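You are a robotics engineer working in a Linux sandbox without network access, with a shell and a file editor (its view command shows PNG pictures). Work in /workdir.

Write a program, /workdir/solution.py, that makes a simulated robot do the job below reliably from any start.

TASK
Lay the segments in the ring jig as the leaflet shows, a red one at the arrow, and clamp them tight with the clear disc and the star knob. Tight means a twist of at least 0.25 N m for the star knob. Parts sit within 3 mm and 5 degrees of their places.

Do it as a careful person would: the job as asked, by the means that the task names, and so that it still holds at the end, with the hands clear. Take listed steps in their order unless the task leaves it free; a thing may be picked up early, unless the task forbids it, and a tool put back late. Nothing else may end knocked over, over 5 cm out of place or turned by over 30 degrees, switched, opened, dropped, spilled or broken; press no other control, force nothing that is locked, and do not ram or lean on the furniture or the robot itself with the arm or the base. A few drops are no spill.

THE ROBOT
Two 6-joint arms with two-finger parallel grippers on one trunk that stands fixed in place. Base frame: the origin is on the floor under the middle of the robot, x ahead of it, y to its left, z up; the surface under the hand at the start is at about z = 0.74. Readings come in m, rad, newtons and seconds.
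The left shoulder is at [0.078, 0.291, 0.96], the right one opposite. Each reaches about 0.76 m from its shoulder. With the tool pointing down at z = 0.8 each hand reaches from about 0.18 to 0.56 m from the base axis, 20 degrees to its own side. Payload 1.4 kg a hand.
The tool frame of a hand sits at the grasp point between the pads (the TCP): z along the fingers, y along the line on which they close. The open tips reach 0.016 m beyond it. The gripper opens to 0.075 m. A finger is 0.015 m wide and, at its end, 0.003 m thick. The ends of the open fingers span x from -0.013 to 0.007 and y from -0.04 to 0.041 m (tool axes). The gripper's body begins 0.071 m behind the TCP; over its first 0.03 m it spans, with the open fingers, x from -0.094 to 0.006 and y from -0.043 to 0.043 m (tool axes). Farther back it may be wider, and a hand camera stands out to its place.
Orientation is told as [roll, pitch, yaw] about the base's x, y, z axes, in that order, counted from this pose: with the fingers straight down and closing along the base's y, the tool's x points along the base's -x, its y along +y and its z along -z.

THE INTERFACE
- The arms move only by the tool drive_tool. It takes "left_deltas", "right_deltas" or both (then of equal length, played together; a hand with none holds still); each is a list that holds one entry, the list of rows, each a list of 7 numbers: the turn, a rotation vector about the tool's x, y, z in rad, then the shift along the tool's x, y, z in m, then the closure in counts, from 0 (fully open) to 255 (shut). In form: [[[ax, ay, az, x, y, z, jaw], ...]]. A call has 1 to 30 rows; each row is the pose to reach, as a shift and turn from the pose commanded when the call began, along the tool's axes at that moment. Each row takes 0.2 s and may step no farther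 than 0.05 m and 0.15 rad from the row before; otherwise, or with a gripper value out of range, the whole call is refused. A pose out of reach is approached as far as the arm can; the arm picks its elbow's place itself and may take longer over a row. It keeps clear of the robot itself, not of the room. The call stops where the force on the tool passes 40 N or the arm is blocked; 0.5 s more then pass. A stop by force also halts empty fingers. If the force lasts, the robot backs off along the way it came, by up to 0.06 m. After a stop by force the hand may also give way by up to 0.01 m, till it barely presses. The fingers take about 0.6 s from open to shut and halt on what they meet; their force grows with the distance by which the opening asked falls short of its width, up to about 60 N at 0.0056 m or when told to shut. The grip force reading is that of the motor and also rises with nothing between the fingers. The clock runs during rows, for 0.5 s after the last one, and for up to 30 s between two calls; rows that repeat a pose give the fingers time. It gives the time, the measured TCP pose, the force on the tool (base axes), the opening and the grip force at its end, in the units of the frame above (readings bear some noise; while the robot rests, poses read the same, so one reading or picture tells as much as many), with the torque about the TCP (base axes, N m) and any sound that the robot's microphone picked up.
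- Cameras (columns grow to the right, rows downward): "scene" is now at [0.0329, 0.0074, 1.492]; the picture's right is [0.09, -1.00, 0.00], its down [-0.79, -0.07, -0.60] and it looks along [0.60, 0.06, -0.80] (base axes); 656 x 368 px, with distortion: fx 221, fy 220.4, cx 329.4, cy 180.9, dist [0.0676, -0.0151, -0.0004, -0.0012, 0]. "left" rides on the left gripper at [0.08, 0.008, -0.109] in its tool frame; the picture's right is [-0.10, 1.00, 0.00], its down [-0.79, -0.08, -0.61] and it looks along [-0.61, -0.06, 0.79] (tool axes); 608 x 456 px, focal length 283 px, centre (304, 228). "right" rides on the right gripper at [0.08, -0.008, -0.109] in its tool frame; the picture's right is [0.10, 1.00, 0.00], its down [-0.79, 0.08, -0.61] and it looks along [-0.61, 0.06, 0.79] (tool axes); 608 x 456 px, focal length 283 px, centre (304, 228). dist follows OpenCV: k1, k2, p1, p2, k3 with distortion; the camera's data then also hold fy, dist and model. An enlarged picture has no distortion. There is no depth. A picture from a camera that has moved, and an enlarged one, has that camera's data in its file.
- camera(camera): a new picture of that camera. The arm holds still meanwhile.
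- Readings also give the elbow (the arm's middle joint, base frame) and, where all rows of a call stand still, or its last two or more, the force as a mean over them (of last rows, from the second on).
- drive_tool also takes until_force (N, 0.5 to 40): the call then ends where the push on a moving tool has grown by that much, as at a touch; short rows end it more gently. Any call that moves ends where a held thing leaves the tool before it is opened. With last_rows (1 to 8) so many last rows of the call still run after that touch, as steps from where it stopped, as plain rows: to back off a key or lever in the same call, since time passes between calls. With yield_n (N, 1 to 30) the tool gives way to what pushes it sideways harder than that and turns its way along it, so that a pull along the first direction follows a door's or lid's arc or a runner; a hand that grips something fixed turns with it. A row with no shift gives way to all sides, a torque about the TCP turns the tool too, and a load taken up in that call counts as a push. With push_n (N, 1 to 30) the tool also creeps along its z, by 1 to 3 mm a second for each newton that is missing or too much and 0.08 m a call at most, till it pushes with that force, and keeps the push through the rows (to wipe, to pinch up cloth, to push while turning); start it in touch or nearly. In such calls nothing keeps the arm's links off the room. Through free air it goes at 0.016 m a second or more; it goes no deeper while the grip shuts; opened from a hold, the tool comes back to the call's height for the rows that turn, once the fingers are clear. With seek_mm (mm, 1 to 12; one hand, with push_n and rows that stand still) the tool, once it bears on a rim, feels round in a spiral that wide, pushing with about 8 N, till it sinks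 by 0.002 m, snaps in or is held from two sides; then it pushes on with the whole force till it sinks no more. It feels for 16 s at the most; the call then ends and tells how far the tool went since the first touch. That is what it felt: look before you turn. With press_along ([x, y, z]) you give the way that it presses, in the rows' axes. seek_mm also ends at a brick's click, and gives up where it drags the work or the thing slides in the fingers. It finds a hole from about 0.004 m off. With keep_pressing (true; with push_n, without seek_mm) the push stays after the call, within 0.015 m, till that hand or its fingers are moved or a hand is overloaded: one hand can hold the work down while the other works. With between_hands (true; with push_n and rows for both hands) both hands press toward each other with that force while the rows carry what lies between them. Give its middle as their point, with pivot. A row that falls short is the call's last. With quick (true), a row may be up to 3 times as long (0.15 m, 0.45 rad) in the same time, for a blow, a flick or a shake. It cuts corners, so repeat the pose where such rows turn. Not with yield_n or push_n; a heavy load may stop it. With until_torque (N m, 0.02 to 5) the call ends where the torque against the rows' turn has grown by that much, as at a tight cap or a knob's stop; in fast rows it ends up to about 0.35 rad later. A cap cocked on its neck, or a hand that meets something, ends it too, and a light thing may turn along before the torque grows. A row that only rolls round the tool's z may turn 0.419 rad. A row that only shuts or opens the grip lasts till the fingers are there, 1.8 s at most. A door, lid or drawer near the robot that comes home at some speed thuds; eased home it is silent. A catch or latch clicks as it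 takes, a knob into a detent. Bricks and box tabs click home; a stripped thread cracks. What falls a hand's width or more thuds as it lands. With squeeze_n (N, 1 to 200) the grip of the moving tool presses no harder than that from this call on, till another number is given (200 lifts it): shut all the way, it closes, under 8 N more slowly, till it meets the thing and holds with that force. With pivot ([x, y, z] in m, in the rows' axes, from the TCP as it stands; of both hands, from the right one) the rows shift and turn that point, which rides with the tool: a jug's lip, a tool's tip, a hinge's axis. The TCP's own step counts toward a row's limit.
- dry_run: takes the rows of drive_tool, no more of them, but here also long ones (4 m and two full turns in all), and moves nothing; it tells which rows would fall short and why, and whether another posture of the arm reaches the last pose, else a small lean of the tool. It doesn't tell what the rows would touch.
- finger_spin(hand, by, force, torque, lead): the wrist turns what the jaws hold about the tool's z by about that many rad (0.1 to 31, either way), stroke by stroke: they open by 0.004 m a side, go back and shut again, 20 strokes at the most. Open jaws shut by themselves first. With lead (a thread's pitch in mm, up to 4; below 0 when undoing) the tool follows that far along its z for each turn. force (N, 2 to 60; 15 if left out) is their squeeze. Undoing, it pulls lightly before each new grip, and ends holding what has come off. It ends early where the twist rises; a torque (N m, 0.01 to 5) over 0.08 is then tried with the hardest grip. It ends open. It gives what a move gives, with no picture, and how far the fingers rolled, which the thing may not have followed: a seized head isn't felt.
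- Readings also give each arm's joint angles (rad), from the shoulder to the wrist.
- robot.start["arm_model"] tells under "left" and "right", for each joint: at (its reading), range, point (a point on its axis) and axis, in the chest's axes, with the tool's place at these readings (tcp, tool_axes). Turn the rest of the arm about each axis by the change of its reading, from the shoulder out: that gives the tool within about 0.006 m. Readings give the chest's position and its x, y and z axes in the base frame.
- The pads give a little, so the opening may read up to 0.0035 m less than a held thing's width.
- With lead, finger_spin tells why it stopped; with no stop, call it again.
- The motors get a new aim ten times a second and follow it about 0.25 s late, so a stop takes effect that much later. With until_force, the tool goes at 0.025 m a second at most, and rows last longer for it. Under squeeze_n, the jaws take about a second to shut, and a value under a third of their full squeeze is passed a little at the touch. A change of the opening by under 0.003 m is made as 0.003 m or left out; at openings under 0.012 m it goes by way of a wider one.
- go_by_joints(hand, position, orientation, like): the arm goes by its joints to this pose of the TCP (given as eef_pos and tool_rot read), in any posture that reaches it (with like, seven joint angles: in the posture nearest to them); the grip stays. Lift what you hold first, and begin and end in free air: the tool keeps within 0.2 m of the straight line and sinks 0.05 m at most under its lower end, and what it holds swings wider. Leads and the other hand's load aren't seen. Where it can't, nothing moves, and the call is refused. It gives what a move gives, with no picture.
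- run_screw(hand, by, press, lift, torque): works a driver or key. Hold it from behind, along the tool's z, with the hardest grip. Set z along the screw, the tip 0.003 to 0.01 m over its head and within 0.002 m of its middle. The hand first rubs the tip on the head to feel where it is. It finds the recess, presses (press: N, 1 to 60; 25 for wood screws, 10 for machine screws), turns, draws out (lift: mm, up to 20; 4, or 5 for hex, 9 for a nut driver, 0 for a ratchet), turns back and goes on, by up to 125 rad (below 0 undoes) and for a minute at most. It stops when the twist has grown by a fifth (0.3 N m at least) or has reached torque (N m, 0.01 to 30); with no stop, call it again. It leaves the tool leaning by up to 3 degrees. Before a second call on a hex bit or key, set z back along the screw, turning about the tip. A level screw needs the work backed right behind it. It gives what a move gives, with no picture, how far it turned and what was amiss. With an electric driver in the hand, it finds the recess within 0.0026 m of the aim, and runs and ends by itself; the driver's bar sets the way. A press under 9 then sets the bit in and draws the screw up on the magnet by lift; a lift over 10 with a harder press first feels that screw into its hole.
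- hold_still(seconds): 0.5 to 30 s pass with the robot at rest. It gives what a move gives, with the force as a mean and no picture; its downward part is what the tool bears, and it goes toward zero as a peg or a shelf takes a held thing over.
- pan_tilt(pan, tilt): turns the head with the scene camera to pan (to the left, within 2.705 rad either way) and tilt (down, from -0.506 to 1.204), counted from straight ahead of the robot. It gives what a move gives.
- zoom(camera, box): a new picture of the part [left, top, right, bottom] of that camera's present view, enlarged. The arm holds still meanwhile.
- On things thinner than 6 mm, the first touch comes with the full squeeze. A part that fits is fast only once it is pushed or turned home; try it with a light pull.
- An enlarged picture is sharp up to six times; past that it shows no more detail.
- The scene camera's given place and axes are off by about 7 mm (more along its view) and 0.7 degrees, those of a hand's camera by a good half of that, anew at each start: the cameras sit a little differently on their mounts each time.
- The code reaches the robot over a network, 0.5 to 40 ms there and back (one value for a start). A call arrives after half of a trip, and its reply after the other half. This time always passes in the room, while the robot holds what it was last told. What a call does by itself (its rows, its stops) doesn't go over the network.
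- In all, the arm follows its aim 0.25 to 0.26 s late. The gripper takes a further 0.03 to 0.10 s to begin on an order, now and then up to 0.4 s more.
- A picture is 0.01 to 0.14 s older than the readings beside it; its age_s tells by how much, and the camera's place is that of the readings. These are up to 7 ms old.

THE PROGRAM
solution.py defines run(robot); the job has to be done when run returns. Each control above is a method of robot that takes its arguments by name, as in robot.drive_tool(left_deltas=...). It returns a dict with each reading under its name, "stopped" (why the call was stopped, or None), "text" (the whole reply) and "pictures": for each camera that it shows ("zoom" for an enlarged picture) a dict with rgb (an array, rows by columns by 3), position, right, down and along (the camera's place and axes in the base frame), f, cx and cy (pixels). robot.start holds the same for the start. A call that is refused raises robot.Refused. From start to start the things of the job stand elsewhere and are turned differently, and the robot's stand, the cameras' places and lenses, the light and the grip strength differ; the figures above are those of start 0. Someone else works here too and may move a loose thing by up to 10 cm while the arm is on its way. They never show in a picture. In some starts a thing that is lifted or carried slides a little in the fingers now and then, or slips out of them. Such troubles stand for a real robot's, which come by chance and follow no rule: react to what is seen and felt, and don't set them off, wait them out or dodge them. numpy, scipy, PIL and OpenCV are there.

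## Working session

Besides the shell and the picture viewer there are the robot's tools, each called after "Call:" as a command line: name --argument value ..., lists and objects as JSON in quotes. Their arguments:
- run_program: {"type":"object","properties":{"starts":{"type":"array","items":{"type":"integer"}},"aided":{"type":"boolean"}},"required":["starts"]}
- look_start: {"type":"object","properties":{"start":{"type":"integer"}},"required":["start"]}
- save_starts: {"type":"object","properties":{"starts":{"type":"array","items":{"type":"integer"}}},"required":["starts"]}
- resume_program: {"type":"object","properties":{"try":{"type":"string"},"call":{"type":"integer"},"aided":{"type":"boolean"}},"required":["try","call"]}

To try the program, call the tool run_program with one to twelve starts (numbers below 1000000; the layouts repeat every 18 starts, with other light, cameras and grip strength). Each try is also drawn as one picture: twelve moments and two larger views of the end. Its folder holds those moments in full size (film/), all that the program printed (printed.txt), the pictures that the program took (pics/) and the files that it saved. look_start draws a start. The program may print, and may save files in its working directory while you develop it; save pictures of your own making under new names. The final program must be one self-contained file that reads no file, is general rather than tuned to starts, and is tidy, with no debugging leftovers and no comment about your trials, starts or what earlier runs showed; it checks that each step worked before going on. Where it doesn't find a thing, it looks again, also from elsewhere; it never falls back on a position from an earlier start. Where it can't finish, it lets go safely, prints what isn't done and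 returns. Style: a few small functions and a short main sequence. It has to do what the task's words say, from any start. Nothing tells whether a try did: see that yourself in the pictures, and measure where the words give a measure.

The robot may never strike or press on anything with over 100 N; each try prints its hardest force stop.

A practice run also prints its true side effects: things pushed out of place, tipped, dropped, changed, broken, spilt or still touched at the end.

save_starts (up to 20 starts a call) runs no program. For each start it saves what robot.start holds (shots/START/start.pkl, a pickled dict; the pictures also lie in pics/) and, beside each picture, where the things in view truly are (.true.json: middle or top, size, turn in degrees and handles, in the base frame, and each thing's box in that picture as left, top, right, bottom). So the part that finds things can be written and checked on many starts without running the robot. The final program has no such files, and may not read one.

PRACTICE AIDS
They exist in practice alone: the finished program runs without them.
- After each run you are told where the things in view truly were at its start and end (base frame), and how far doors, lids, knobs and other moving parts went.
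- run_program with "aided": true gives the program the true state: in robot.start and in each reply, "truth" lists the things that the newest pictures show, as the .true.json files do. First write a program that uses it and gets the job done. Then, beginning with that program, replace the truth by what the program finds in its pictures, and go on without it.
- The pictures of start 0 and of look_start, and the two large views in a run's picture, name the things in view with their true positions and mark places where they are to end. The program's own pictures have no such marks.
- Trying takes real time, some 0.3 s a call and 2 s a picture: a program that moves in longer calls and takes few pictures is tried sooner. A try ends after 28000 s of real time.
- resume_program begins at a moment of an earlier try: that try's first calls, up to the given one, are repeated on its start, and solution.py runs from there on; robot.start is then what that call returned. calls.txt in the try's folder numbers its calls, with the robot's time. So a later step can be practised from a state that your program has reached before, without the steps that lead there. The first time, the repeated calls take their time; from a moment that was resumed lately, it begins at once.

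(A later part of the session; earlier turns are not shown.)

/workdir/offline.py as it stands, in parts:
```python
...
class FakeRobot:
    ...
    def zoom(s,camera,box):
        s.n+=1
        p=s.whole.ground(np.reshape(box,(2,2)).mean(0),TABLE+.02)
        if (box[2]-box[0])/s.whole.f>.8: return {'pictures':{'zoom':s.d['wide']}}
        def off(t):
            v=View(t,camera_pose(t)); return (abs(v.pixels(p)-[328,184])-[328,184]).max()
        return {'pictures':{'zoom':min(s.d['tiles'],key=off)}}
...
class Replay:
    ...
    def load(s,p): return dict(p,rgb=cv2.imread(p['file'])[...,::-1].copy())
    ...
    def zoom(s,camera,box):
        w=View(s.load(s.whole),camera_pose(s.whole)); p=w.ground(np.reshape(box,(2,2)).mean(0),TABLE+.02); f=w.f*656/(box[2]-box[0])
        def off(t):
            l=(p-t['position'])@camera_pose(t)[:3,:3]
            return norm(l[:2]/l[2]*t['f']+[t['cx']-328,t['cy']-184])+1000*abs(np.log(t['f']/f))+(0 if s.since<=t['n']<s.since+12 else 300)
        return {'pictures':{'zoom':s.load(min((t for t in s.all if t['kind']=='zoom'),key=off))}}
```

Call:
run_program --starts '[140,141,142,143,144,147,148,149,150,151,152,153]'

```text
start 140: the program ran to its end; ended at 1358 s after 960 calls; force stops 0; side effects: none; picture: runs/056_start140/film.png
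truly, at the start (base frame, m): ring jig middle [0.48, -0.24, 0.775], turned -90.0 degrees; red wood segment middle [0.483, -0.014, 0.768], turned -98.0 degrees; pale wood segment middle [0.422, 0.116, 0.768], turned -88.0 degrees; dark wood segment middle [0.551, 0.047, 0.768], turned -92.0 degrees; pale wood segment middle [0.359, -0.105, 0.754], turned -80.0 degrees; red wood segment middle [0.365, 0.081, 0.754], turned -104.0 degrees; pale wood segment middle [0.624, -0.038, 0.758], turned -107.0 degrees; dark wood segment middle [0.512, 0.122, 0.768], turned 72.0 degrees; pale wood segment middle [0.463, -0.079, 0.768], turned 76.0 degrees; red wood segment middle [0.546, -0.081, 0.768], turned -85.0 degrees; pale wood segment middle [0.486, 0.05, 0.768], turned -95.0 degrees; dark wood segment middle [0.437, 0.003, 0.768], turned 96.0 degrees; pale wood segment middle [0.578, 0.163, 0.755], turned -107.0 degrees; press disc middle [0.495, -0.544, 0.769], turned -89.0 degrees; star knob middle [0.415, -0.387, 0.769], turned 61.0 degrees; segment board middle [0.484, 0.018, 0.749], turned -92.0 degrees
truly, at the end (base frame, m): ring jig middle [0.48, -0.24, 0.775], turned -90.0 degrees; red wood segment middle [0.511, -0.295, 0.766], turned -150.0 degrees; pale wood segment middle [0.426, -0.272, 0.766], turned 120.0 degrees; dark wood segment middle [0.449, -0.295, 0.766], turned 150.0 degrees; pale wood segment middle [0.425, -0.208, 0.766], turned -120.0 degrees; red wood segment middle [0.511, -0.185, 0.766], turned -30.0 degrees; pale wood segment middle [0.48, -0.303, 0.766], turned 0.0 degrees; dark wood segment middle [0.543, -0.24, 0.766], turned -90.0 degrees; pale wood segment middle [0.48, -0.177, 0.766], turned 0.0 degrees; red wood segment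 middle [0.417, -0.24, 0.766], turned 90.0 degrees; pale wood segment middle [0.534, -0.272, 0.766], turned -120.0 degrees; dark wood segment middle [0.448, -0.186, 0.766], turned 30.0 degrees; pale wood segment middle [0.535, -0.208, 0.766], turned -60.0 degrees; press disc middle [0.48, -0.239, 0.787], turned 120.0 degrees; star knob middle [0.48, -0.24, 0.809], turned 49.0 degrees
Trying again: the right arm stopped: the part slipped out of its fingers
Done: the ring is laid and clamped.

start 141: the program ran to its end; ended at 1383 s after 966 calls; force stops 0; side effects: none; picture: runs/056_start141/film.png
truly, at the start (base frame, m): ring jig middle [0.48, -0.14, 0.775], turned -90.0 degrees; red wood segment middle [0.488, 0.082, 0.768], turned -99.0 degrees; pale wood segment middle [0.361, 0.233, 0.755], turned -78.0 degrees; dark wood segment middle [0.582, 0.129, 0.768], turned -67.0 degrees; pale wood segment middle [0.326, 0.014, 0.75], turned -105.0 degrees; red wood segment middle [0.358, 0.126, 0.755], turned 90.0 degrees; pale wood segment middle [0.563, 0.072, 0.768], turned -26.0 degrees; dark wood segment middle [0.493, 0.21, 0.768], turned -89.0 degrees; pale wood segment middle [0.485, 0.018, 0.768], turned -93.0 degrees; red wood segment middle [0.551, 0.015, 0.768], turned -86.0 degrees; pale wood segment middle [0.491, 0.146, 0.768], turned -96.0 degrees; dark wood segment middle [0.422, 0.085, 0.768], turned -99.0 degrees; pale wood segment middle [0.584, 0.221, 0.768], turned -31.0 degrees; press disc middle [0.436, -0.472, 0.769], turned -96.0 degrees; star knob middle [0.487, -0.3, 0.769], turned 109.0 degrees; segment board middle [0.489, 0.114, 0.749], turned -93.0 degrees
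truly, at the end (base frame, m): ring jig middle [0.48, -0.14, 0.775], turned -90.0 degrees; red wood segment middle [0.512, -0.085, 0.766], turned -30.0 degrees; pale wood segment middle [0.534, -0.109, 0.766], turned -60.0 degrees; dark wood segment middle [0.543, -0.14, 0.766], turned -90.0 degrees; pale wood segment middle [0.425, -0.172, 0.766], turned 120.0 degrees; red wood segment middle [0.417, -0.14, 0.766], turned 90.0 degrees; pale wood segment middle [0.481, -0.203, 0.766], turned -180.0 degrees; dark wood segment middle [0.449, -0.085, 0.766], turned 30.0 degrees; pale wood segment middle [0.535, -0.172, 0.766], turned -120.0 degrees; red wood segment middle [0.511, -0.195, 0.766], turned -150.0 degrees; pale wood segment middle [0.425, -0.108, 0.766], turned 60.0 degrees; dark wood segment middle [0.448, -0.194, 0.766], turned 150.0 degrees; pale wood segment middle [0.48, -0.077, 0.766], turned 0.0 degrees; press disc middle [0.48, -0.141, 0.787], turned -37.0 degrees; star knob middle [0.48, -0.14, 0.809], turned -93.0 degrees; segment board middle [0.489, 0.114, 0.749], turned -93.0 degrees
Done: the ring is laid and clamped.

start 142: the program ran to its end; ended at 1364 s after 986 calls; force stops 0; side effects: none; picture: runs/056_start142/film.png
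truly, at the start (base frame, m): ring jig middle [0.48, -0.14, 0.775], turned -90.0 degrees; red wood segment middle [0.496, 0.129, 0.768], turned -98.0 degrees; pale wood segment middle [0.417, 0.257, 0.768], turned -90.0 degrees; dark wood segment middle [0.565, 0.19, 0.768], turned -92.0 degrees; pale wood segment middle [0.365, 0.022, 0.75], turned 77.0 degrees; red wood segment middle [0.433, 0.196, 0.768], turned -95.0 degrees; pale wood segment middle [0.562, 0.126, 0.768], turned -98.0 degrees; dark wood segment middle [0.505, 0.272, 0.768], turned 111.0 degrees; pale wood segment middle [0.494, 0.065, 0.768], turned -92.0 degrees; red wood segment middle [0.56, 0.062, 0.768], turned -85.0 degrees; pale wood segment middle [0.499, 0.193, 0.768], turned -95.0 degrees; dark wood segment middle [0.404, 0.143, 0.768], turned 162.0 degrees; pale wood segment middle [0.586, 0.256, 0.768], turned -83.0 degrees; press disc middle [0.533, -0.485, 0.769], turned 174.0 degrees; star knob middle [0.443, -0.33, 0.769], turned -87.0 degrees; segment board middle [0.498, 0.161, 0.749], turned -92.0 degrees
truly, at the end (base frame, m): ring jig middle [0.48, -0.14, 0.775], turned -90.0 degrees; red wood segment middle [0.417, -0.14, 0.766], turned 90.0 degrees; pale wood segment middle [0.425, -0.171, 0.766], turned 120.0 degrees; dark wood segment middle [0.543, -0.14, 0.766], turned -90.0 degrees; pale wood segment middle [0.425, -0.108, 0.766], turned 60.0 degrees; red wood segment middle [0.511, -0.085, 0.766], turned -30.0 degrees; pale wood segment middle [0.534, -0.109, 0.766], turned -60.0 degrees; dark wood segment middle [0.448, -0.085, 0.766], turned 30.0 degrees; pale wood segment middle [0.48, -0.077, 0.766], turned 0.0 degrees; red wood segment middle [0.511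, -0.195, 0.766], turned -150.0 degrees; pale wood segment middle [0.48, -0.203, 0.766], turned -180.0 degrees; dark wood segment middle [0.449, -0.195, 0.766], turned 150.0 degrees; pale wood segment middle [0.535, -0.171, 0.766], turned -120.0 degrees; press disc middle [0.48, -0.139, 0.787], turned -136.0 degrees; star knob middle [0.48, -0.14, 0.809], turned -145.0 degrees; segment board middle [0.498, 0.161, 0.749], turned -92.0 degrees
Done: the ring is laid and clamped.

start 143: the program ran to its end; ended at 1477 s after 1056 calls; force stops 0; side effects: none; picture: runs/056_start143/film.png
truly, at the start (base frame, m): ring jig middle [0.48, -0.14, 0.775], turned -90.0 degrees; red wood segment middle [0.496, 0.107, 0.768], turned -91.0 degrees; pale wood segment middle [0.429, 0.263, 0.768], turned -130.0 degrees; dark wood segment middle [0.612, 0.196, 0.754], turned 77.0 degrees; pale wood segment middle [0.424, 0.006, 0.768], turned -158.0 degrees; red wood segment middle [0.425, 0.165, 0.768], turned -88.0 degrees; pale wood segment middle [0.587, 0.121, 0.768], turned 39.0 degrees; dark wood segment middle [0.485, 0.234, 0.768], turned -81.0 degrees; pale wood segment middle [0.535, 0.019, 0.768], turned 147.0 degrees; red wood segment middle [0.593, 0.05, 0.768], turned -73.0 degrees; pale wood segment middle [0.49, 0.17, 0.768], turned -88.0 degrees; dark wood segment middle [0.376, 0.086, 0.755], turned -84.0 degrees; pale wood segment middle [0.559, 0.27, 0.768], turned -37.0 degrees; press disc middle [0.455, -0.5, 0.769], turned -27.0 degrees; star knob middle [0.474, -0.342, 0.769], turned -95.0 degrees; segment board middle [0.493, 0.139, 0.749], turned -85.0 degrees
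truly, at the end (base frame, m): ring jig middle [0.48, -0.14, 0.775], turned -90.0 degrees; red wood segment middle [0.512, -0.085, 0.766], turned -30.0 degrees; pale wood segment middle [0.48, -0.204, 0.766], turned -180.0 degrees; dark wood segment middle [0.449, -0.195, 0.766], turned -30.0 degrees; pale wood segment middle [0.425, -0.172, 0.766], turned 120.0 degrees; red wood segment middle [0.417, -0.14, 0.766], turned 90.0 degrees; pale wood segment middle [0.535, -0.108, 0.766], turned -60.0 degrees; dark wood segment middle [0.449, -0.086, 0.766], turned 30.0 degrees; pale wood segment middle [0.535, -0.171, 0.766], turned -120.0 degrees; red wood segment middle [0.512, -0.195, 0.766], turned -150.0 degrees; pale wood segment middle [0.425, -0.108, 0.766], turned 60.0 degrees; dark wood segment middle [0.543, -0.14, 0.766], turned -90.0 degrees; pale wood segment middle [0.48, -0.077, 0.766], turned 0.0 degrees; press disc middle [0.48, -0.14, 0.787], turned -148.0 degrees; star knob middle [0.48, -0.14, 0.809], turned -99.0 degrees; segment board middle [0.493, 0.139, 0.749], turned -85.0 degrees
Trying again: the right arm stopped: the part slipped out of its fingers
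Done: the ring is laid and clamped.

start 144: the program ran to its end; ended at 1407 s after 987 calls; force stops 0; side effects: none; picture: runs/056_start144/film.png
truly, at the start (base frame, m): ring jig middle [0.48, -0.14, 0.775], turned -90.0 degrees; red wood segment middle [0.494, 0.09, 0.768], turned -95.0 degrees; pale wood segment middle [0.426, 0.217, 0.768], turned -85.0 degrees; dark wood segment middle [0.554, 0.171, 0.768], turned -62.0 degrees; pale wood segment middle [0.333, -0.001, 0.75], turned -112.0 degrees; red wood segment middle [0.356, 0.158, 0.754], turned -115.0 degrees; pale wood segment middle [0.56, 0.091, 0.768], turned -95.0 degrees; dark wood segment middle [0.492, 0.218, 0.768], turned -85.0 degrees; pale wood segment middle [0.494, 0.026, 0.768], turned -89.0 degrees; red wood segment middle [0.567, -0.004, 0.768], turned -15.0 degrees; pale wood segment middle [0.493, 0.154, 0.768], turned -92.0 degrees; dark wood segment middle [0.428, 0.089, 0.768], turned -95.0 degrees; pale wood segment middle [0.545, 0.242, 0.768], turned 117.0 degrees; press disc middle [0.505, -0.493, 0.769], turned 1.0 degrees; star knob middle [0.471, -0.346, 0.769], turned -97.0 degrees; segment board middle [0.493, 0.122, 0.749], turned -89.0 degrees
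truly, at the end (base frame, m): ring jig middle [0.48, -0.14, 0.775], turned -90.0 degrees; red wood segment middle [0.511, -0.085, 0.766], turned -30.0 degrees; pale wood segment middle [0.425, -0.109, 0.766], turned 60.0 degrees; dark wood segment middle [0.543, -0.14, 0.766], turned -89.0 degrees; pale wood segment middle [0.425, -0.172, 0.766], turned 120.0 degrees; red wood segment middle [0.417, -0.14, 0.766], turned 90.0 degrees; pale wood segment middle [0.534, -0.109, 0.766], turned -60.0 degrees; dark wood segment middle [0.448, -0.086, 0.766], turned 30.0 degrees; pale wood segment middle [0.48, -0.078, 0.766], turned 0.0 degrees; red wood segment middle [0.512, -0.195, 0.766], turned -150.0 degrees; pale wood segment middle [0.48, -0.204, 0.766], turned -180.0 degrees; dark wood segment middle [0.448, -0.195, 0.766], turned 150.0 degrees; pale wood segment middle [0.535, -0.171, 0.766], turned -120.0 degrees; press disc middle [0.48, -0.14, 0.787], turned -114.0 degrees; star knob middle [0.48, -0.14, 0.809], turned -123.0 degrees; segment board middle [0.493, 0.122, 0.749], turned -89.0 degrees
Trying again: the fingers did not close on the part
Done: the ring is laid and clamped.

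start 147: the program ran to its end; ended at 1517 s after 1043 calls; force stops 0; side effects: none; picture: runs/056_start147/film.png
truly, at the start (base frame, m): ring jig middle [0.48, -0.19, 0.775], turned -90.0 degrees; red wood segment middle [0.474, 0.027, 0.768], turned -9.0 degrees; pale wood segment middle [0.424, 0.235, 0.754], turned 164.0 degrees; dark wood segment middle [0.58, 0.144, 0.768], turned -161.0 degrees; pale wood segment middle [0.424, -0.026, 0.768], turned -83.0 degrees; red wood segment middle [0.424, 0.102, 0.768], turned -93.0 degrees; pale wood segment middle [0.543, 0.061, 0.768], turned 175.0 degrees; dark wood segment middle [0.479, 0.221, 0.754], turned -170.0 degrees; pale wood segment middle [0.49, -0.026, 0.768], turned -90.0 degrees; red wood segment middle [0.556, -0.026, 0.768], turned -83.0 degrees; pale wood segment middle [0.49, 0.102, 0.768], turned -93.0 degrees; dark wood segment middle [0.424, 0.038, 0.768], turned -96.0 degrees; pale wood segment middle [0.58, 0.238, 0.755], turned -16.0 degrees; press disc middle [0.477, -0.547, 0.769], turned -165.0 degrees; star knob middle [0.424, -0.393, 0.769], turned -56.0 degrees; segment board middle [0.49, 0.07, 0.749], turned -90.0 degrees
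truly, at the end (base frame, m): ring jig middle [0.48, -0.19, 0.775], turned -90.0 degrees; red wood segment middle [0.512, -0.136, 0.766], turned -30.0 degrees; pale wood segment middle [0.425, -0.222, 0.766], turned -60.0 degrees; dark wood segment middle [0.449, -0.135, 0.766], turned 30.0 degrees; pale wood segment middle [0.48, -0.254, 0.766], turned 180.0 degrees; red wood segment middle [0.512, -0.245, 0.766], turned -150.0 degrees; pale wood segment middle [0.48, -0.128, 0.766], turned 0.0 degrees; dark wood segment middle [0.543, -0.19, 0.766], turned -90.0 degrees; pale wood segment middle [0.534, -0.222, 0.766], turned -120.0 degrees; red wood segment middle [0.417, -0.19, 0.766], turned 90.0 degrees; pale wood segment middle [0.425, -0.158, 0.766], turned 60.0 degrees; dark wood segment middle [0.448, -0.245, 0.766], turned 150.0 degrees; pale wood segment middle [0.535, -0.159, 0.766], turned 120.0 degrees; press disc middle [0.481, -0.19, 0.787], turned 54.0 degrees; star knob middle [0.48, -0.19, 0.809], turned 117.0 degrees
Trying again: the left arm stopped: the part slipped out of its fingers
Done: the ring is laid and clamped.

start 148: the program ran to its end; ended at 1382 s after 996 calls; force stops 0; side effects: none; picture: runs/056_start148/film.png
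truly, at the start (base frame, m): ring jig middle [0.48, -0.24, 0.775], turned -90.0 degrees; red wood segment middle [0.489, -0.006, 0.768], turned -92.0 degrees; pale wood segment middle [0.399, 0.134, 0.768], turned -115.0 degrees; dark wood segment middle [0.55, 0.063, 0.768], turned -86.0 degrees; pale wood segment middle [0.37, -0.093, 0.755], turned -79.0 degrees; red wood segment middle [0.418, 0.053, 0.768], turned -89.0 degrees; pale wood segment middle [0.555, -0.001, 0.768], turned -92.0 degrees; dark wood segment middle [0.483, 0.148, 0.768], turned -108.0 degrees; pale wood segment middle [0.494, -0.069, 0.768], turned -86.0 degrees; red wood segment middle [0.546, -0.076, 0.768], turned -143.0 degrees; pale wood segment middle [0.486, 0.084, 0.768], turned -143.0 degrees; dark wood segment middle [0.437, -0.02, 0.768], turned -159.0 degrees; pale wood segment middle [0.576, 0.195, 0.754], turned 150.0 degrees; press disc middle [0.501, -0.567, 0.769], turned -83.0 degrees; star knob middle [0.405, -0.454, 0.769], turned 172.0 degrees; segment board middle [0.487, 0.026, 0.749], turned -86.0 degrees
truly, at the end (base frame, m): ring jig middle [0.48, -0.24, 0.775], turned -90.0 degrees; red wood segment middle [0.511, -0.186, 0.766], turned -29.0 degrees; pale wood segment middle [0.425, -0.208, 0.766], turned 60.0 degrees; dark wood segment middle [0.543, -0.24, 0.766], turned -90.0 degrees; pale wood segment middle [0.48, -0.177, 0.766], turned 0.0 degrees; red wood segment middle [0.511, -0.295, 0.766], turned -150.0 degrees; pale wood segment middle [0.425, -0.272, 0.766], turned 119.0 degrees; dark wood segment middle [0.448, -0.186, 0.766], turned 30.0 degrees; pale wood segment middle [0.48, -0.304, 0.766], turned 180.0 degrees; red wood segment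 middle [0.416, -0.24, 0.766], turned 90.0 degrees; pale wood segment middle [0.535, -0.272, 0.766], turned -120.0 degrees; dark wood segment middle [0.448, -0.295, 0.766], turned 150.0 degrees; pale wood segment middle [0.534, -0.209, 0.766], turned 120.0 degrees; press disc middle [0.48, -0.241, 0.787], turned -57.0 degrees; star knob middle [0.48, -0.24, 0.809], turned -179.0 degrees
Done: the ring is laid and clamped.

start 149: the program ran to its end; ended at 1331 s after 962 calls; force stops 0; side effects: none; picture: runs/056_start149/film.png
truly, at the start (base frame, m): ring jig middle [0.48, -0.14, 0.775], turned -90.0 degrees; red wood segment middle [0.482, 0.105, 0.768], turned 111.0 degrees; pale wood segment middle [0.442, 0.238, 0.768], turned -92.0 degrees; dark wood segment middle [0.566, 0.16, 0.768], turned -96.0 degrees; pale wood segment middle [0.35, -0.021, 0.75], turned 96.0 degrees; red wood segment middle [0.434, 0.174, 0.768], turned -99.0 degrees; pale wood segment middle [0.551, 0.102, 0.768], turned -20.0 degrees; dark wood segment middle [0.507, 0.231, 0.768], turned -92.0 degrees; pale wood segment middle [0.505, 0.024, 0.768], turned 83.0 degrees; red wood segment middle [0.578, 0.022, 0.768], turned 102.0 degrees; pale wood segment middle [0.515, 0.168, 0.768], turned 17.0 degrees; dark wood segment middle [0.402, 0.123, 0.768], turned 146.0 degrees; pale wood segment middle [0.561, 0.312, 0.75], turned -89.0 degrees; press disc middle [0.484, -0.497, 0.769], turned -110.0 degrees; star knob middle [0.476, -0.337, 0.769], turned -92.0 degrees; segment board middle [0.496, 0.135, 0.749], turned -96.0 degrees
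truly, at the end (base frame, m): ring jig middle [0.48, -0.14, 0.775], turned -90.0 degrees; red wood segment middle [0.417, -0.14, 0.766], turned 90.0 degrees; pale wood segment middle [0.48, -0.204, 0.766], turned -180.0 degrees; dark wood segment middle [0.543, -0.14, 0.766], turned -91.0 degrees; pale wood segment middle [0.425, -0.108, 0.766], turned 60.0 degrees; red wood segment middle [0.511, -0.085, 0.766], turned -30.0 degrees; pale wood segment middle [0.48, -0.077, 0.766], turned 0.0 degrees; dark wood segment middle [0.449, -0.085, 0.766], turned 30.0 degrees; pale wood segment middle [0.425, -0.172, 0.766], turned 120.0 degrees; red wood segment middle [0.511, -0.195, 0.766], turned -150.0 degrees; pale wood segment middle [0.534, -0.109, 0.766], turned -60.0 degrees; dark wood segment middle [0.449, -0.195, 0.766], turned 150.0 degrees; pale wood segment middle [0.535, -0.172, 0.766], turned 60.0 degrees; press disc middle [0.48, -0.14, 0.787], turned 95.0 degrees; star knob middle [0.48, -0.14, 0.809], turned 61.0 degrees; segment board middle [0.496, 0.135, 0.749], turned -96.0 degrees
Done: the ring is laid and clamped.

start 150: the program ran to its end; ended at 1495 s after 1029 calls; force stops 0; side effects: none; picture: runs/056_start150/film.png
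truly, at the start (base frame, m): ring jig middle [0.464, -0.203, 0.775], turned 88.0 degrees; red wood segment middle [0.497, 0.035, 0.768], turned -99.0 degrees; pale wood segment middle [0.414, 0.182, 0.768], turned 27.0 degrees; dark wood segment middle [0.629, 0.107, 0.754], turned 88.0 degrees; pale wood segment middle [0.348, -0.048, 0.75], turned -8.0 degrees; red wood segment middle [0.376, 0.148, 0.755], turned 63.0 degrees; pale wood segment middle [0.591, 0.03, 0.768], turned -173.0 degrees; dark wood segment middle [0.503, 0.163, 0.768], turned -89.0 degrees; pale wood segment middle [0.494, -0.029, 0.768], turned -93.0 degrees; red wood segment middle [0.56, -0.032, 0.768], turned -86.0 degrees; pale wood segment middle [0.5, 0.099, 0.768], turned -96.0 degrees; dark wood segment middle [0.418, 0.044, 0.768], turned -18.0 degrees; pale wood segment middle [0.563, 0.233, 0.754], turned 162.0 degrees; press disc middle [0.52, -0.504, 0.769], turned -166.0 degrees; star knob middle [0.408, -0.351, 0.769], turned -5.0 degrees; segment board middle [0.498, 0.067, 0.749], turned -93.0 degrees
truly, at the end (base frame, m): ring jig middle [0.464, -0.203, 0.775], turned 88.0 degrees; red wood segment middle [0.431, -0.257, 0.766], turned 149.0 degrees; pale wood segment middle [0.466, -0.14, 0.766], turned -1.0 degrees; dark wood segment middle [0.495, -0.259, 0.766], turned 28.0 degrees; pale wood segment middle [0.41, -0.17, 0.766], turned 59.0 degrees; red wood segment middle [0.527, -0.205, 0.766], turned 88.0 degrees; pale wood segment middle [0.408, -0.233, 0.766], turned 119.0 degrees; dark wood segment middle [0.401, -0.202, 0.766], turned 89.0 degrees; pale wood segment middle [0.518, -0.236, 0.766], turned -122.0 degrees; red wood segment middle [0.434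, -0.147, 0.766], turned 29.0 degrees; pale wood segment middle [0.519, -0.173, 0.766], turned -61.0 degrees; dark wood segment middle [0.497, -0.149, 0.766], turned -32.0 degrees; pale wood segment middle [0.463, -0.267, 0.766], turned -2.0 degrees; press disc middle [0.465, -0.203, 0.787], turned 71.0 degrees; star knob middle [0.464, -0.203, 0.809], turned -42.0 degrees
Trying again: the fingers did not close on the part
Done: the ring is laid and clamped.

start 151: the program ran to its end; ended at 1352 s after 961 calls; force stops 0; side effects: none; picture: runs/056_start151/film.png
truly, at the start (base frame, m): ring jig middle [0.48, -0.09, 0.775], turned -90.0 degrees; red wood segment middle [0.49, 0.138, 0.768], turned -96.0 degrees; pale wood segment middle [0.424, 0.266, 0.768], turned -86.0 degrees; dark wood segment middle [0.556, 0.202, 0.768], turned -90.0 degrees; pale wood segment middle [0.424, 0.074, 0.768], turned -83.0 degrees; red wood segment middle [0.424, 0.202, 0.768], turned -93.0 degrees; pale wood segment middle [0.556, 0.138, 0.768], turned -96.0 degrees; dark wood segment middle [0.49, 0.266, 0.768], turned -86.0 degrees; pale wood segment middle [0.49, 0.074, 0.768], turned -90.0 degrees; red wood segment middle [0.57, 0.06, 0.768], turned 83.0 degrees; pale wood segment middle [0.49, 0.202, 0.768], turned -93.0 degrees; dark wood segment middle [0.424, 0.138, 0.768], turned -96.0 degrees; pale wood segment middle [0.556, 0.266, 0.768], turned -86.0 degrees; press disc middle [0.432, -0.445, 0.769], turned -122.0 degrees; star knob middle [0.401, -0.292, 0.769], turned -117.0 degrees; segment board middle [0.49, 0.17, 0.749], turned -90.0 degrees
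truly, at the end (base frame, m): ring jig middle [0.48, -0.09, 0.775], turned -90.0 degrees; red wood segment middle [0.512, -0.035, 0.766], turned -30.0 degrees; pale wood segment middle [0.48, -0.027, 0.766], turned 0.0 degrees; dark wood segment middle [0.543, -0.091, 0.766], turned -90.0 degrees; pale wood segment middle [0.48, -0.153, 0.766], turned 180.0 degrees; red wood segment middle [0.417, -0.09, 0.766], turned 90.0 degrees; pale wood segment middle [0.535, -0.058, 0.766], turned -60.0 degrees; dark wood segment middle [0.449, -0.036, 0.766], turned 30.0 degrees; pale wood segment middle [0.426, -0.122, 0.766], turned 120.0 degrees; red wood segment middle [0.512, -0.144, 0.766], turned -150.0 degrees; pale wood segment middle [0.426, -0.059, 0.766], turned 60.0 degrees; dark wood segment middle [0.448, -0.145, 0.766], turned 150.0 degrees; pale wood segment middle [0.535, -0.121, 0.766], turned -120.0 degrees; press disc middle [0.48, -0.09, 0.787], turned 99.0 degrees; star knob middle [0.48, -0.09, 0.809], turned -89.0 degrees; segment board middle [0.49, 0.17, 0.749], turned -90.0 degrees
Done: the ring is laid and clamped.

start 152: the program ran to its end; ended at 1456 s after 1010 calls; force stops 0; side effects: none; picture: runs/056_start152/film.png
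truly, at the start (base frame, m): ring jig middle [0.48, -0.14, 0.775], turned -90.0 degrees; red wood segment middle [0.49, 0.088, 0.768], turned -96.0 degrees; pale wood segment middle [0.434, 0.303, 0.75], turned -4.0 degrees; dark wood segment middle [0.556, 0.152, 0.768], turned -90.0 degrees; pale wood segment middle [0.424, 0.024, 0.768], turned -83.0 degrees; red wood segment middle [0.401, 0.167, 0.768], turned -25.0 degrees; pale wood segment middle [0.587, 0.081, 0.768], turned 97.0 degrees; dark wood segment middle [0.49, 0.216, 0.768], turned -86.0 degrees; pale wood segment middle [0.49, 0.024, 0.768], turned -90.0 degrees; red wood segment middle [0.626, 0.024, 0.75], turned -98.0 degrees; pale wood segment middle [0.49, 0.152, 0.768], turned -93.0 degrees; dark wood segment middle [0.361, 0.085, 0.755], turned -99.0 degrees; pale wood segment middle [0.556, 0.216, 0.768], turned -86.0 degrees; press disc middle [0.486, -0.503, 0.769], turned -100.0 degrees; star knob middle [0.45, -0.332, 0.769], turned 66.0 degrees; segment board middle [0.49, 0.12, 0.749], turned -90.0 degrees
truly, at the end (base frame, m): ring jig middle [0.48, -0.14, 0.775], turned -90.0 degrees; red wood segment middle [0.511, -0.086, 0.766], turned -30.0 degrees; pale wood segment middle [0.481, -0.204, 0.766], turned 0.0 degrees; dark wood segment middle [0.448, -0.195, 0.766], turned 150.0 degrees; pale wood segment middle [0.425, -0.172, 0.766], turned 120.0 degrees; red wood segment middle [0.417, -0.14, 0.766], turned 90.0 degrees; pale wood segment middle [0.535, -0.109, 0.766], turned -59.0 degrees; dark wood segment middle [0.449, -0.085, 0.766], turned 30.0 degrees; pale wood segment middle [0.535, -0.172, 0.766], turned -120.0 degrees; red wood segment middle [0.512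, -0.194, 0.766], turned 30.0 degrees; pale wood segment middle [0.479, -0.077, 0.766], turned 0.0 degrees; dark wood segment middle [0.543, -0.14, 0.766], turned -90.0 degrees; pale wood segment middle [0.426, -0.109, 0.766], turned 60.0 degrees; press disc middle [0.48, -0.139, 0.787], turned 118.0 degrees; star knob middle [0.48, -0.14, 0.809], turned 23.0 degrees; segment board middle [0.49, 0.12, 0.749], turned -90.0 degrees
Done: the ring is laid and clamped.

start 153: the program ran to its end; ended at 1348 s after 955 calls; force stops 0; side effects: none; picture: runs/056_start153/film.png
truly, at the start (base frame, m): ring jig middle [0.48, -0.09, 0.775], turned -90.0 degrees; red wood segment middle [0.49, 0.138, 0.768], turned -96.0 degrees; pale wood segment middle [0.424, 0.299, 0.768], turned -128.0 degrees; dark wood segment middle [0.556, 0.202, 0.768], turned -90.0 degrees; pale wood segment middle [0.347, 0.091, 0.75], turned 141.0 degrees; red wood segment middle [0.424, 0.202, 0.768], turned -93.0 degrees; pale wood segment middle [0.556, 0.138, 0.768], turned -96.0 degrees; dark wood segment middle [0.489, 0.289, 0.768], turned -154.0 degrees; pale wood segment middle [0.49, 0.074, 0.768], turned -90.0 degrees; red wood segment middle [0.556, 0.074, 0.768], turned -83.0 degrees; pale wood segment middle [0.49, 0.202, 0.768], turned -93.0 degrees; dark wood segment middle [0.424, 0.138, 0.768], turned -96.0 degrees; pale wood segment middle [0.571, 0.324, 0.754], turned 152.0 degrees; press disc middle [0.485, -0.398, 0.769], turned -90.0 degrees; star knob middle [0.392, -0.241, 0.769], turned -147.0 degrees; segment board middle [0.49, 0.17, 0.749], turned -90.0 degrees
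truly, at the end (base frame, m): ring jig middle [0.48, -0.09, 0.775], turned -90.0 degrees; red wood segment middle [0.512, -0.036, 0.766], turned -29.0 degrees; pale wood segment middle [0.48, -0.153, 0.766], turned 180.0 degrees; dark wood segment middle [0.448, -0.036, 0.766], turned 30.0 degrees; pale wood segment middle [0.426, -0.122, 0.766], turned 120.0 degrees; red wood segment middle [0.417, -0.091, 0.766], turned 90.0 degrees; pale wood segment middle [0.535, -0.059, 0.766], turned -60.0 degrees; dark wood segment middle [0.448, -0.145, 0.766], turned 150.0 degrees; pale wood segment middle [0.48, -0.027, 0.766], turned 0.0 degrees; red wood segment middle [0.512, -0.145, 0.766], turned -150.0 degrees; pale wood segment middle [0.425, -0.059, 0.766], turned 60.0 degrees; dark wood segment middle [0.544, -0.09, 0.766], turned -90.0 degrees; pale wood segment middle [0.534, -0.121, 0.766], turned -120.0 degrees; press disc middle [0.481, -0.09, 0.787], turned 140.0 degrees; star knob middle [0.48, -0.09, 0.809], turned 91.0 degrees; segment board middle [0.49, 0.17, 0.749], turned -90.0 degrees
Trying again: the part is not where it was
Done: the ring is laid and clamped.
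```

```bash
cd /workdir; ls runs/056_start150 runs/056_start150/film; tail -14 runs/056_start150/calls.txt | cut -c1-260; grep -n "twist" src/d_arm.py
```

```text
runs/056_start150:
calls.txt
film
film.png
pics
printed.txt
solution.py

runs/056_start150/film:
00_0s.png
01_48s.png
02_90s.png
03_147s.png
04_240s.png
05_375s.png
06_521s.png
07_712s.png
08_879s.png
09_1084s.png
10_1267s.png
11_1495s.png
1016 1481.2 s drive_tool
1017 1482.1 s drive_tool
1018 1483.1 s drive_tool
1019 1484.0 s drive_tool
1020 1484.9 s drive_tool
1021 1485.9 s drive_tool
1022 1486.8 s drive_tool
1023 1487.8 s drive_tool
1024 1489.3 s drive_tool
1025 1490.5 s drive_tool
1026 1493.8 s drive_tool
1027 1494.5 s go_by_joints
1028 1494.6 s zoom
1029 1494.7 s zoom
37:        self.twist = reply[self.side + '_wrist_torque'][2]
```

View /workdir/runs/056_start150/film.png

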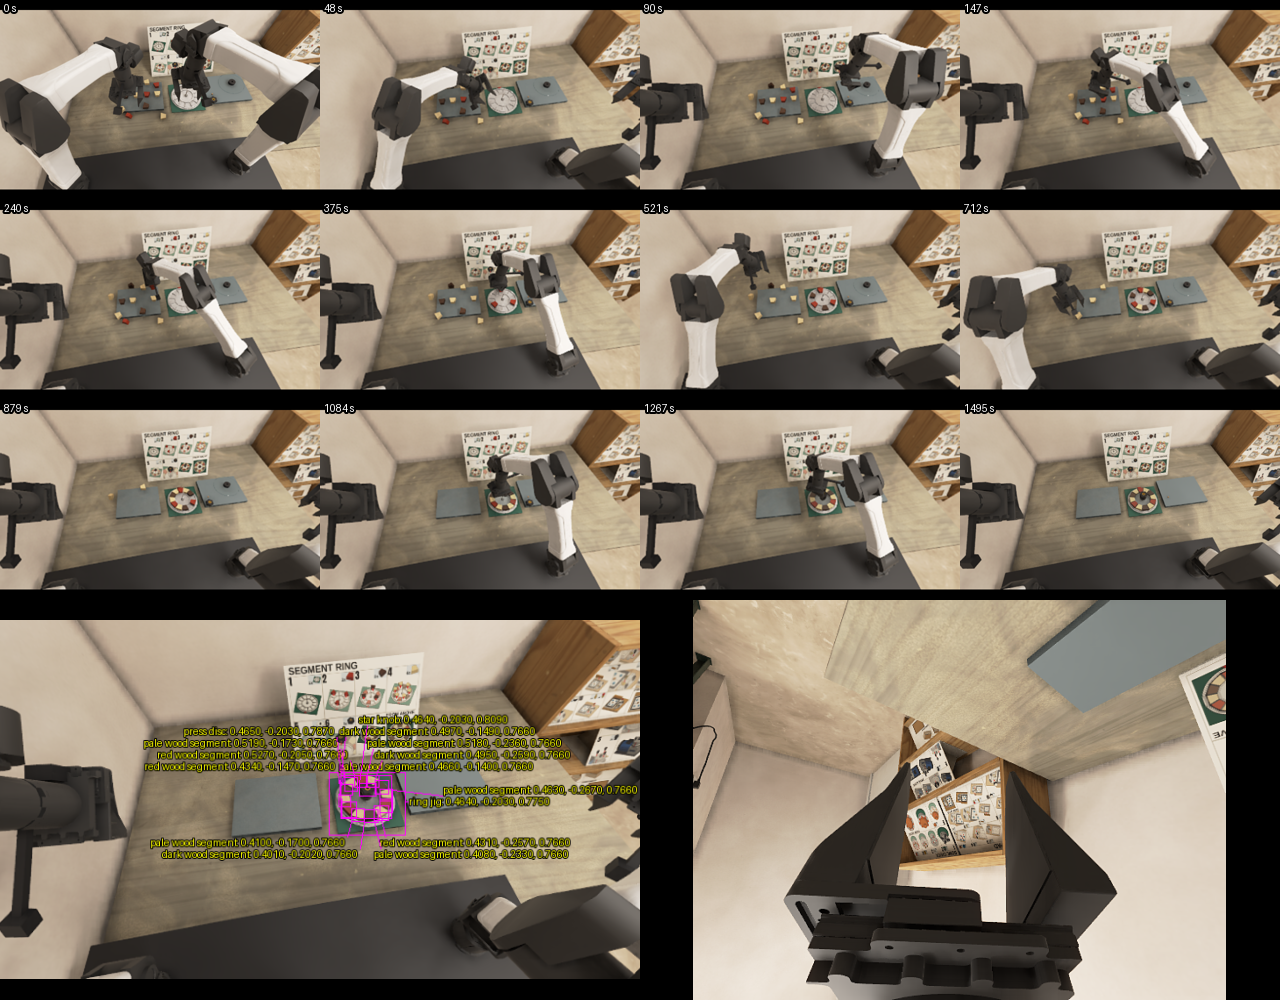

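```bash
cd /workdir; python3 - <<'E'
import glob,json,cv2,numpy as np
ims=[]
for d in sorted(glob.glob('runs/056_start*')):
    fs=sorted((f for f in glob.glob(d+'/pics/*zoom.json') if 'true' not in f),key=lambda f:int(f.split('/')[-1].split('_')[0]))
    f=[f for f in fs if json.load(open(f))['position'][2]>1.3 and json.load(open(f))['f']>1300][-1]
    im=cv2.imread(f.replace('json','png'))[:,110:546]; cv2.putText(im,d[-3:],(5,25),0,.8,(255,0,255),2); ims.append(im)
cv2.imwrite('v/m.png',np.vstack([np.hstack(ims[i:i+4]) for i in (0,4,8)]))
E
```

```text
(no output)
```

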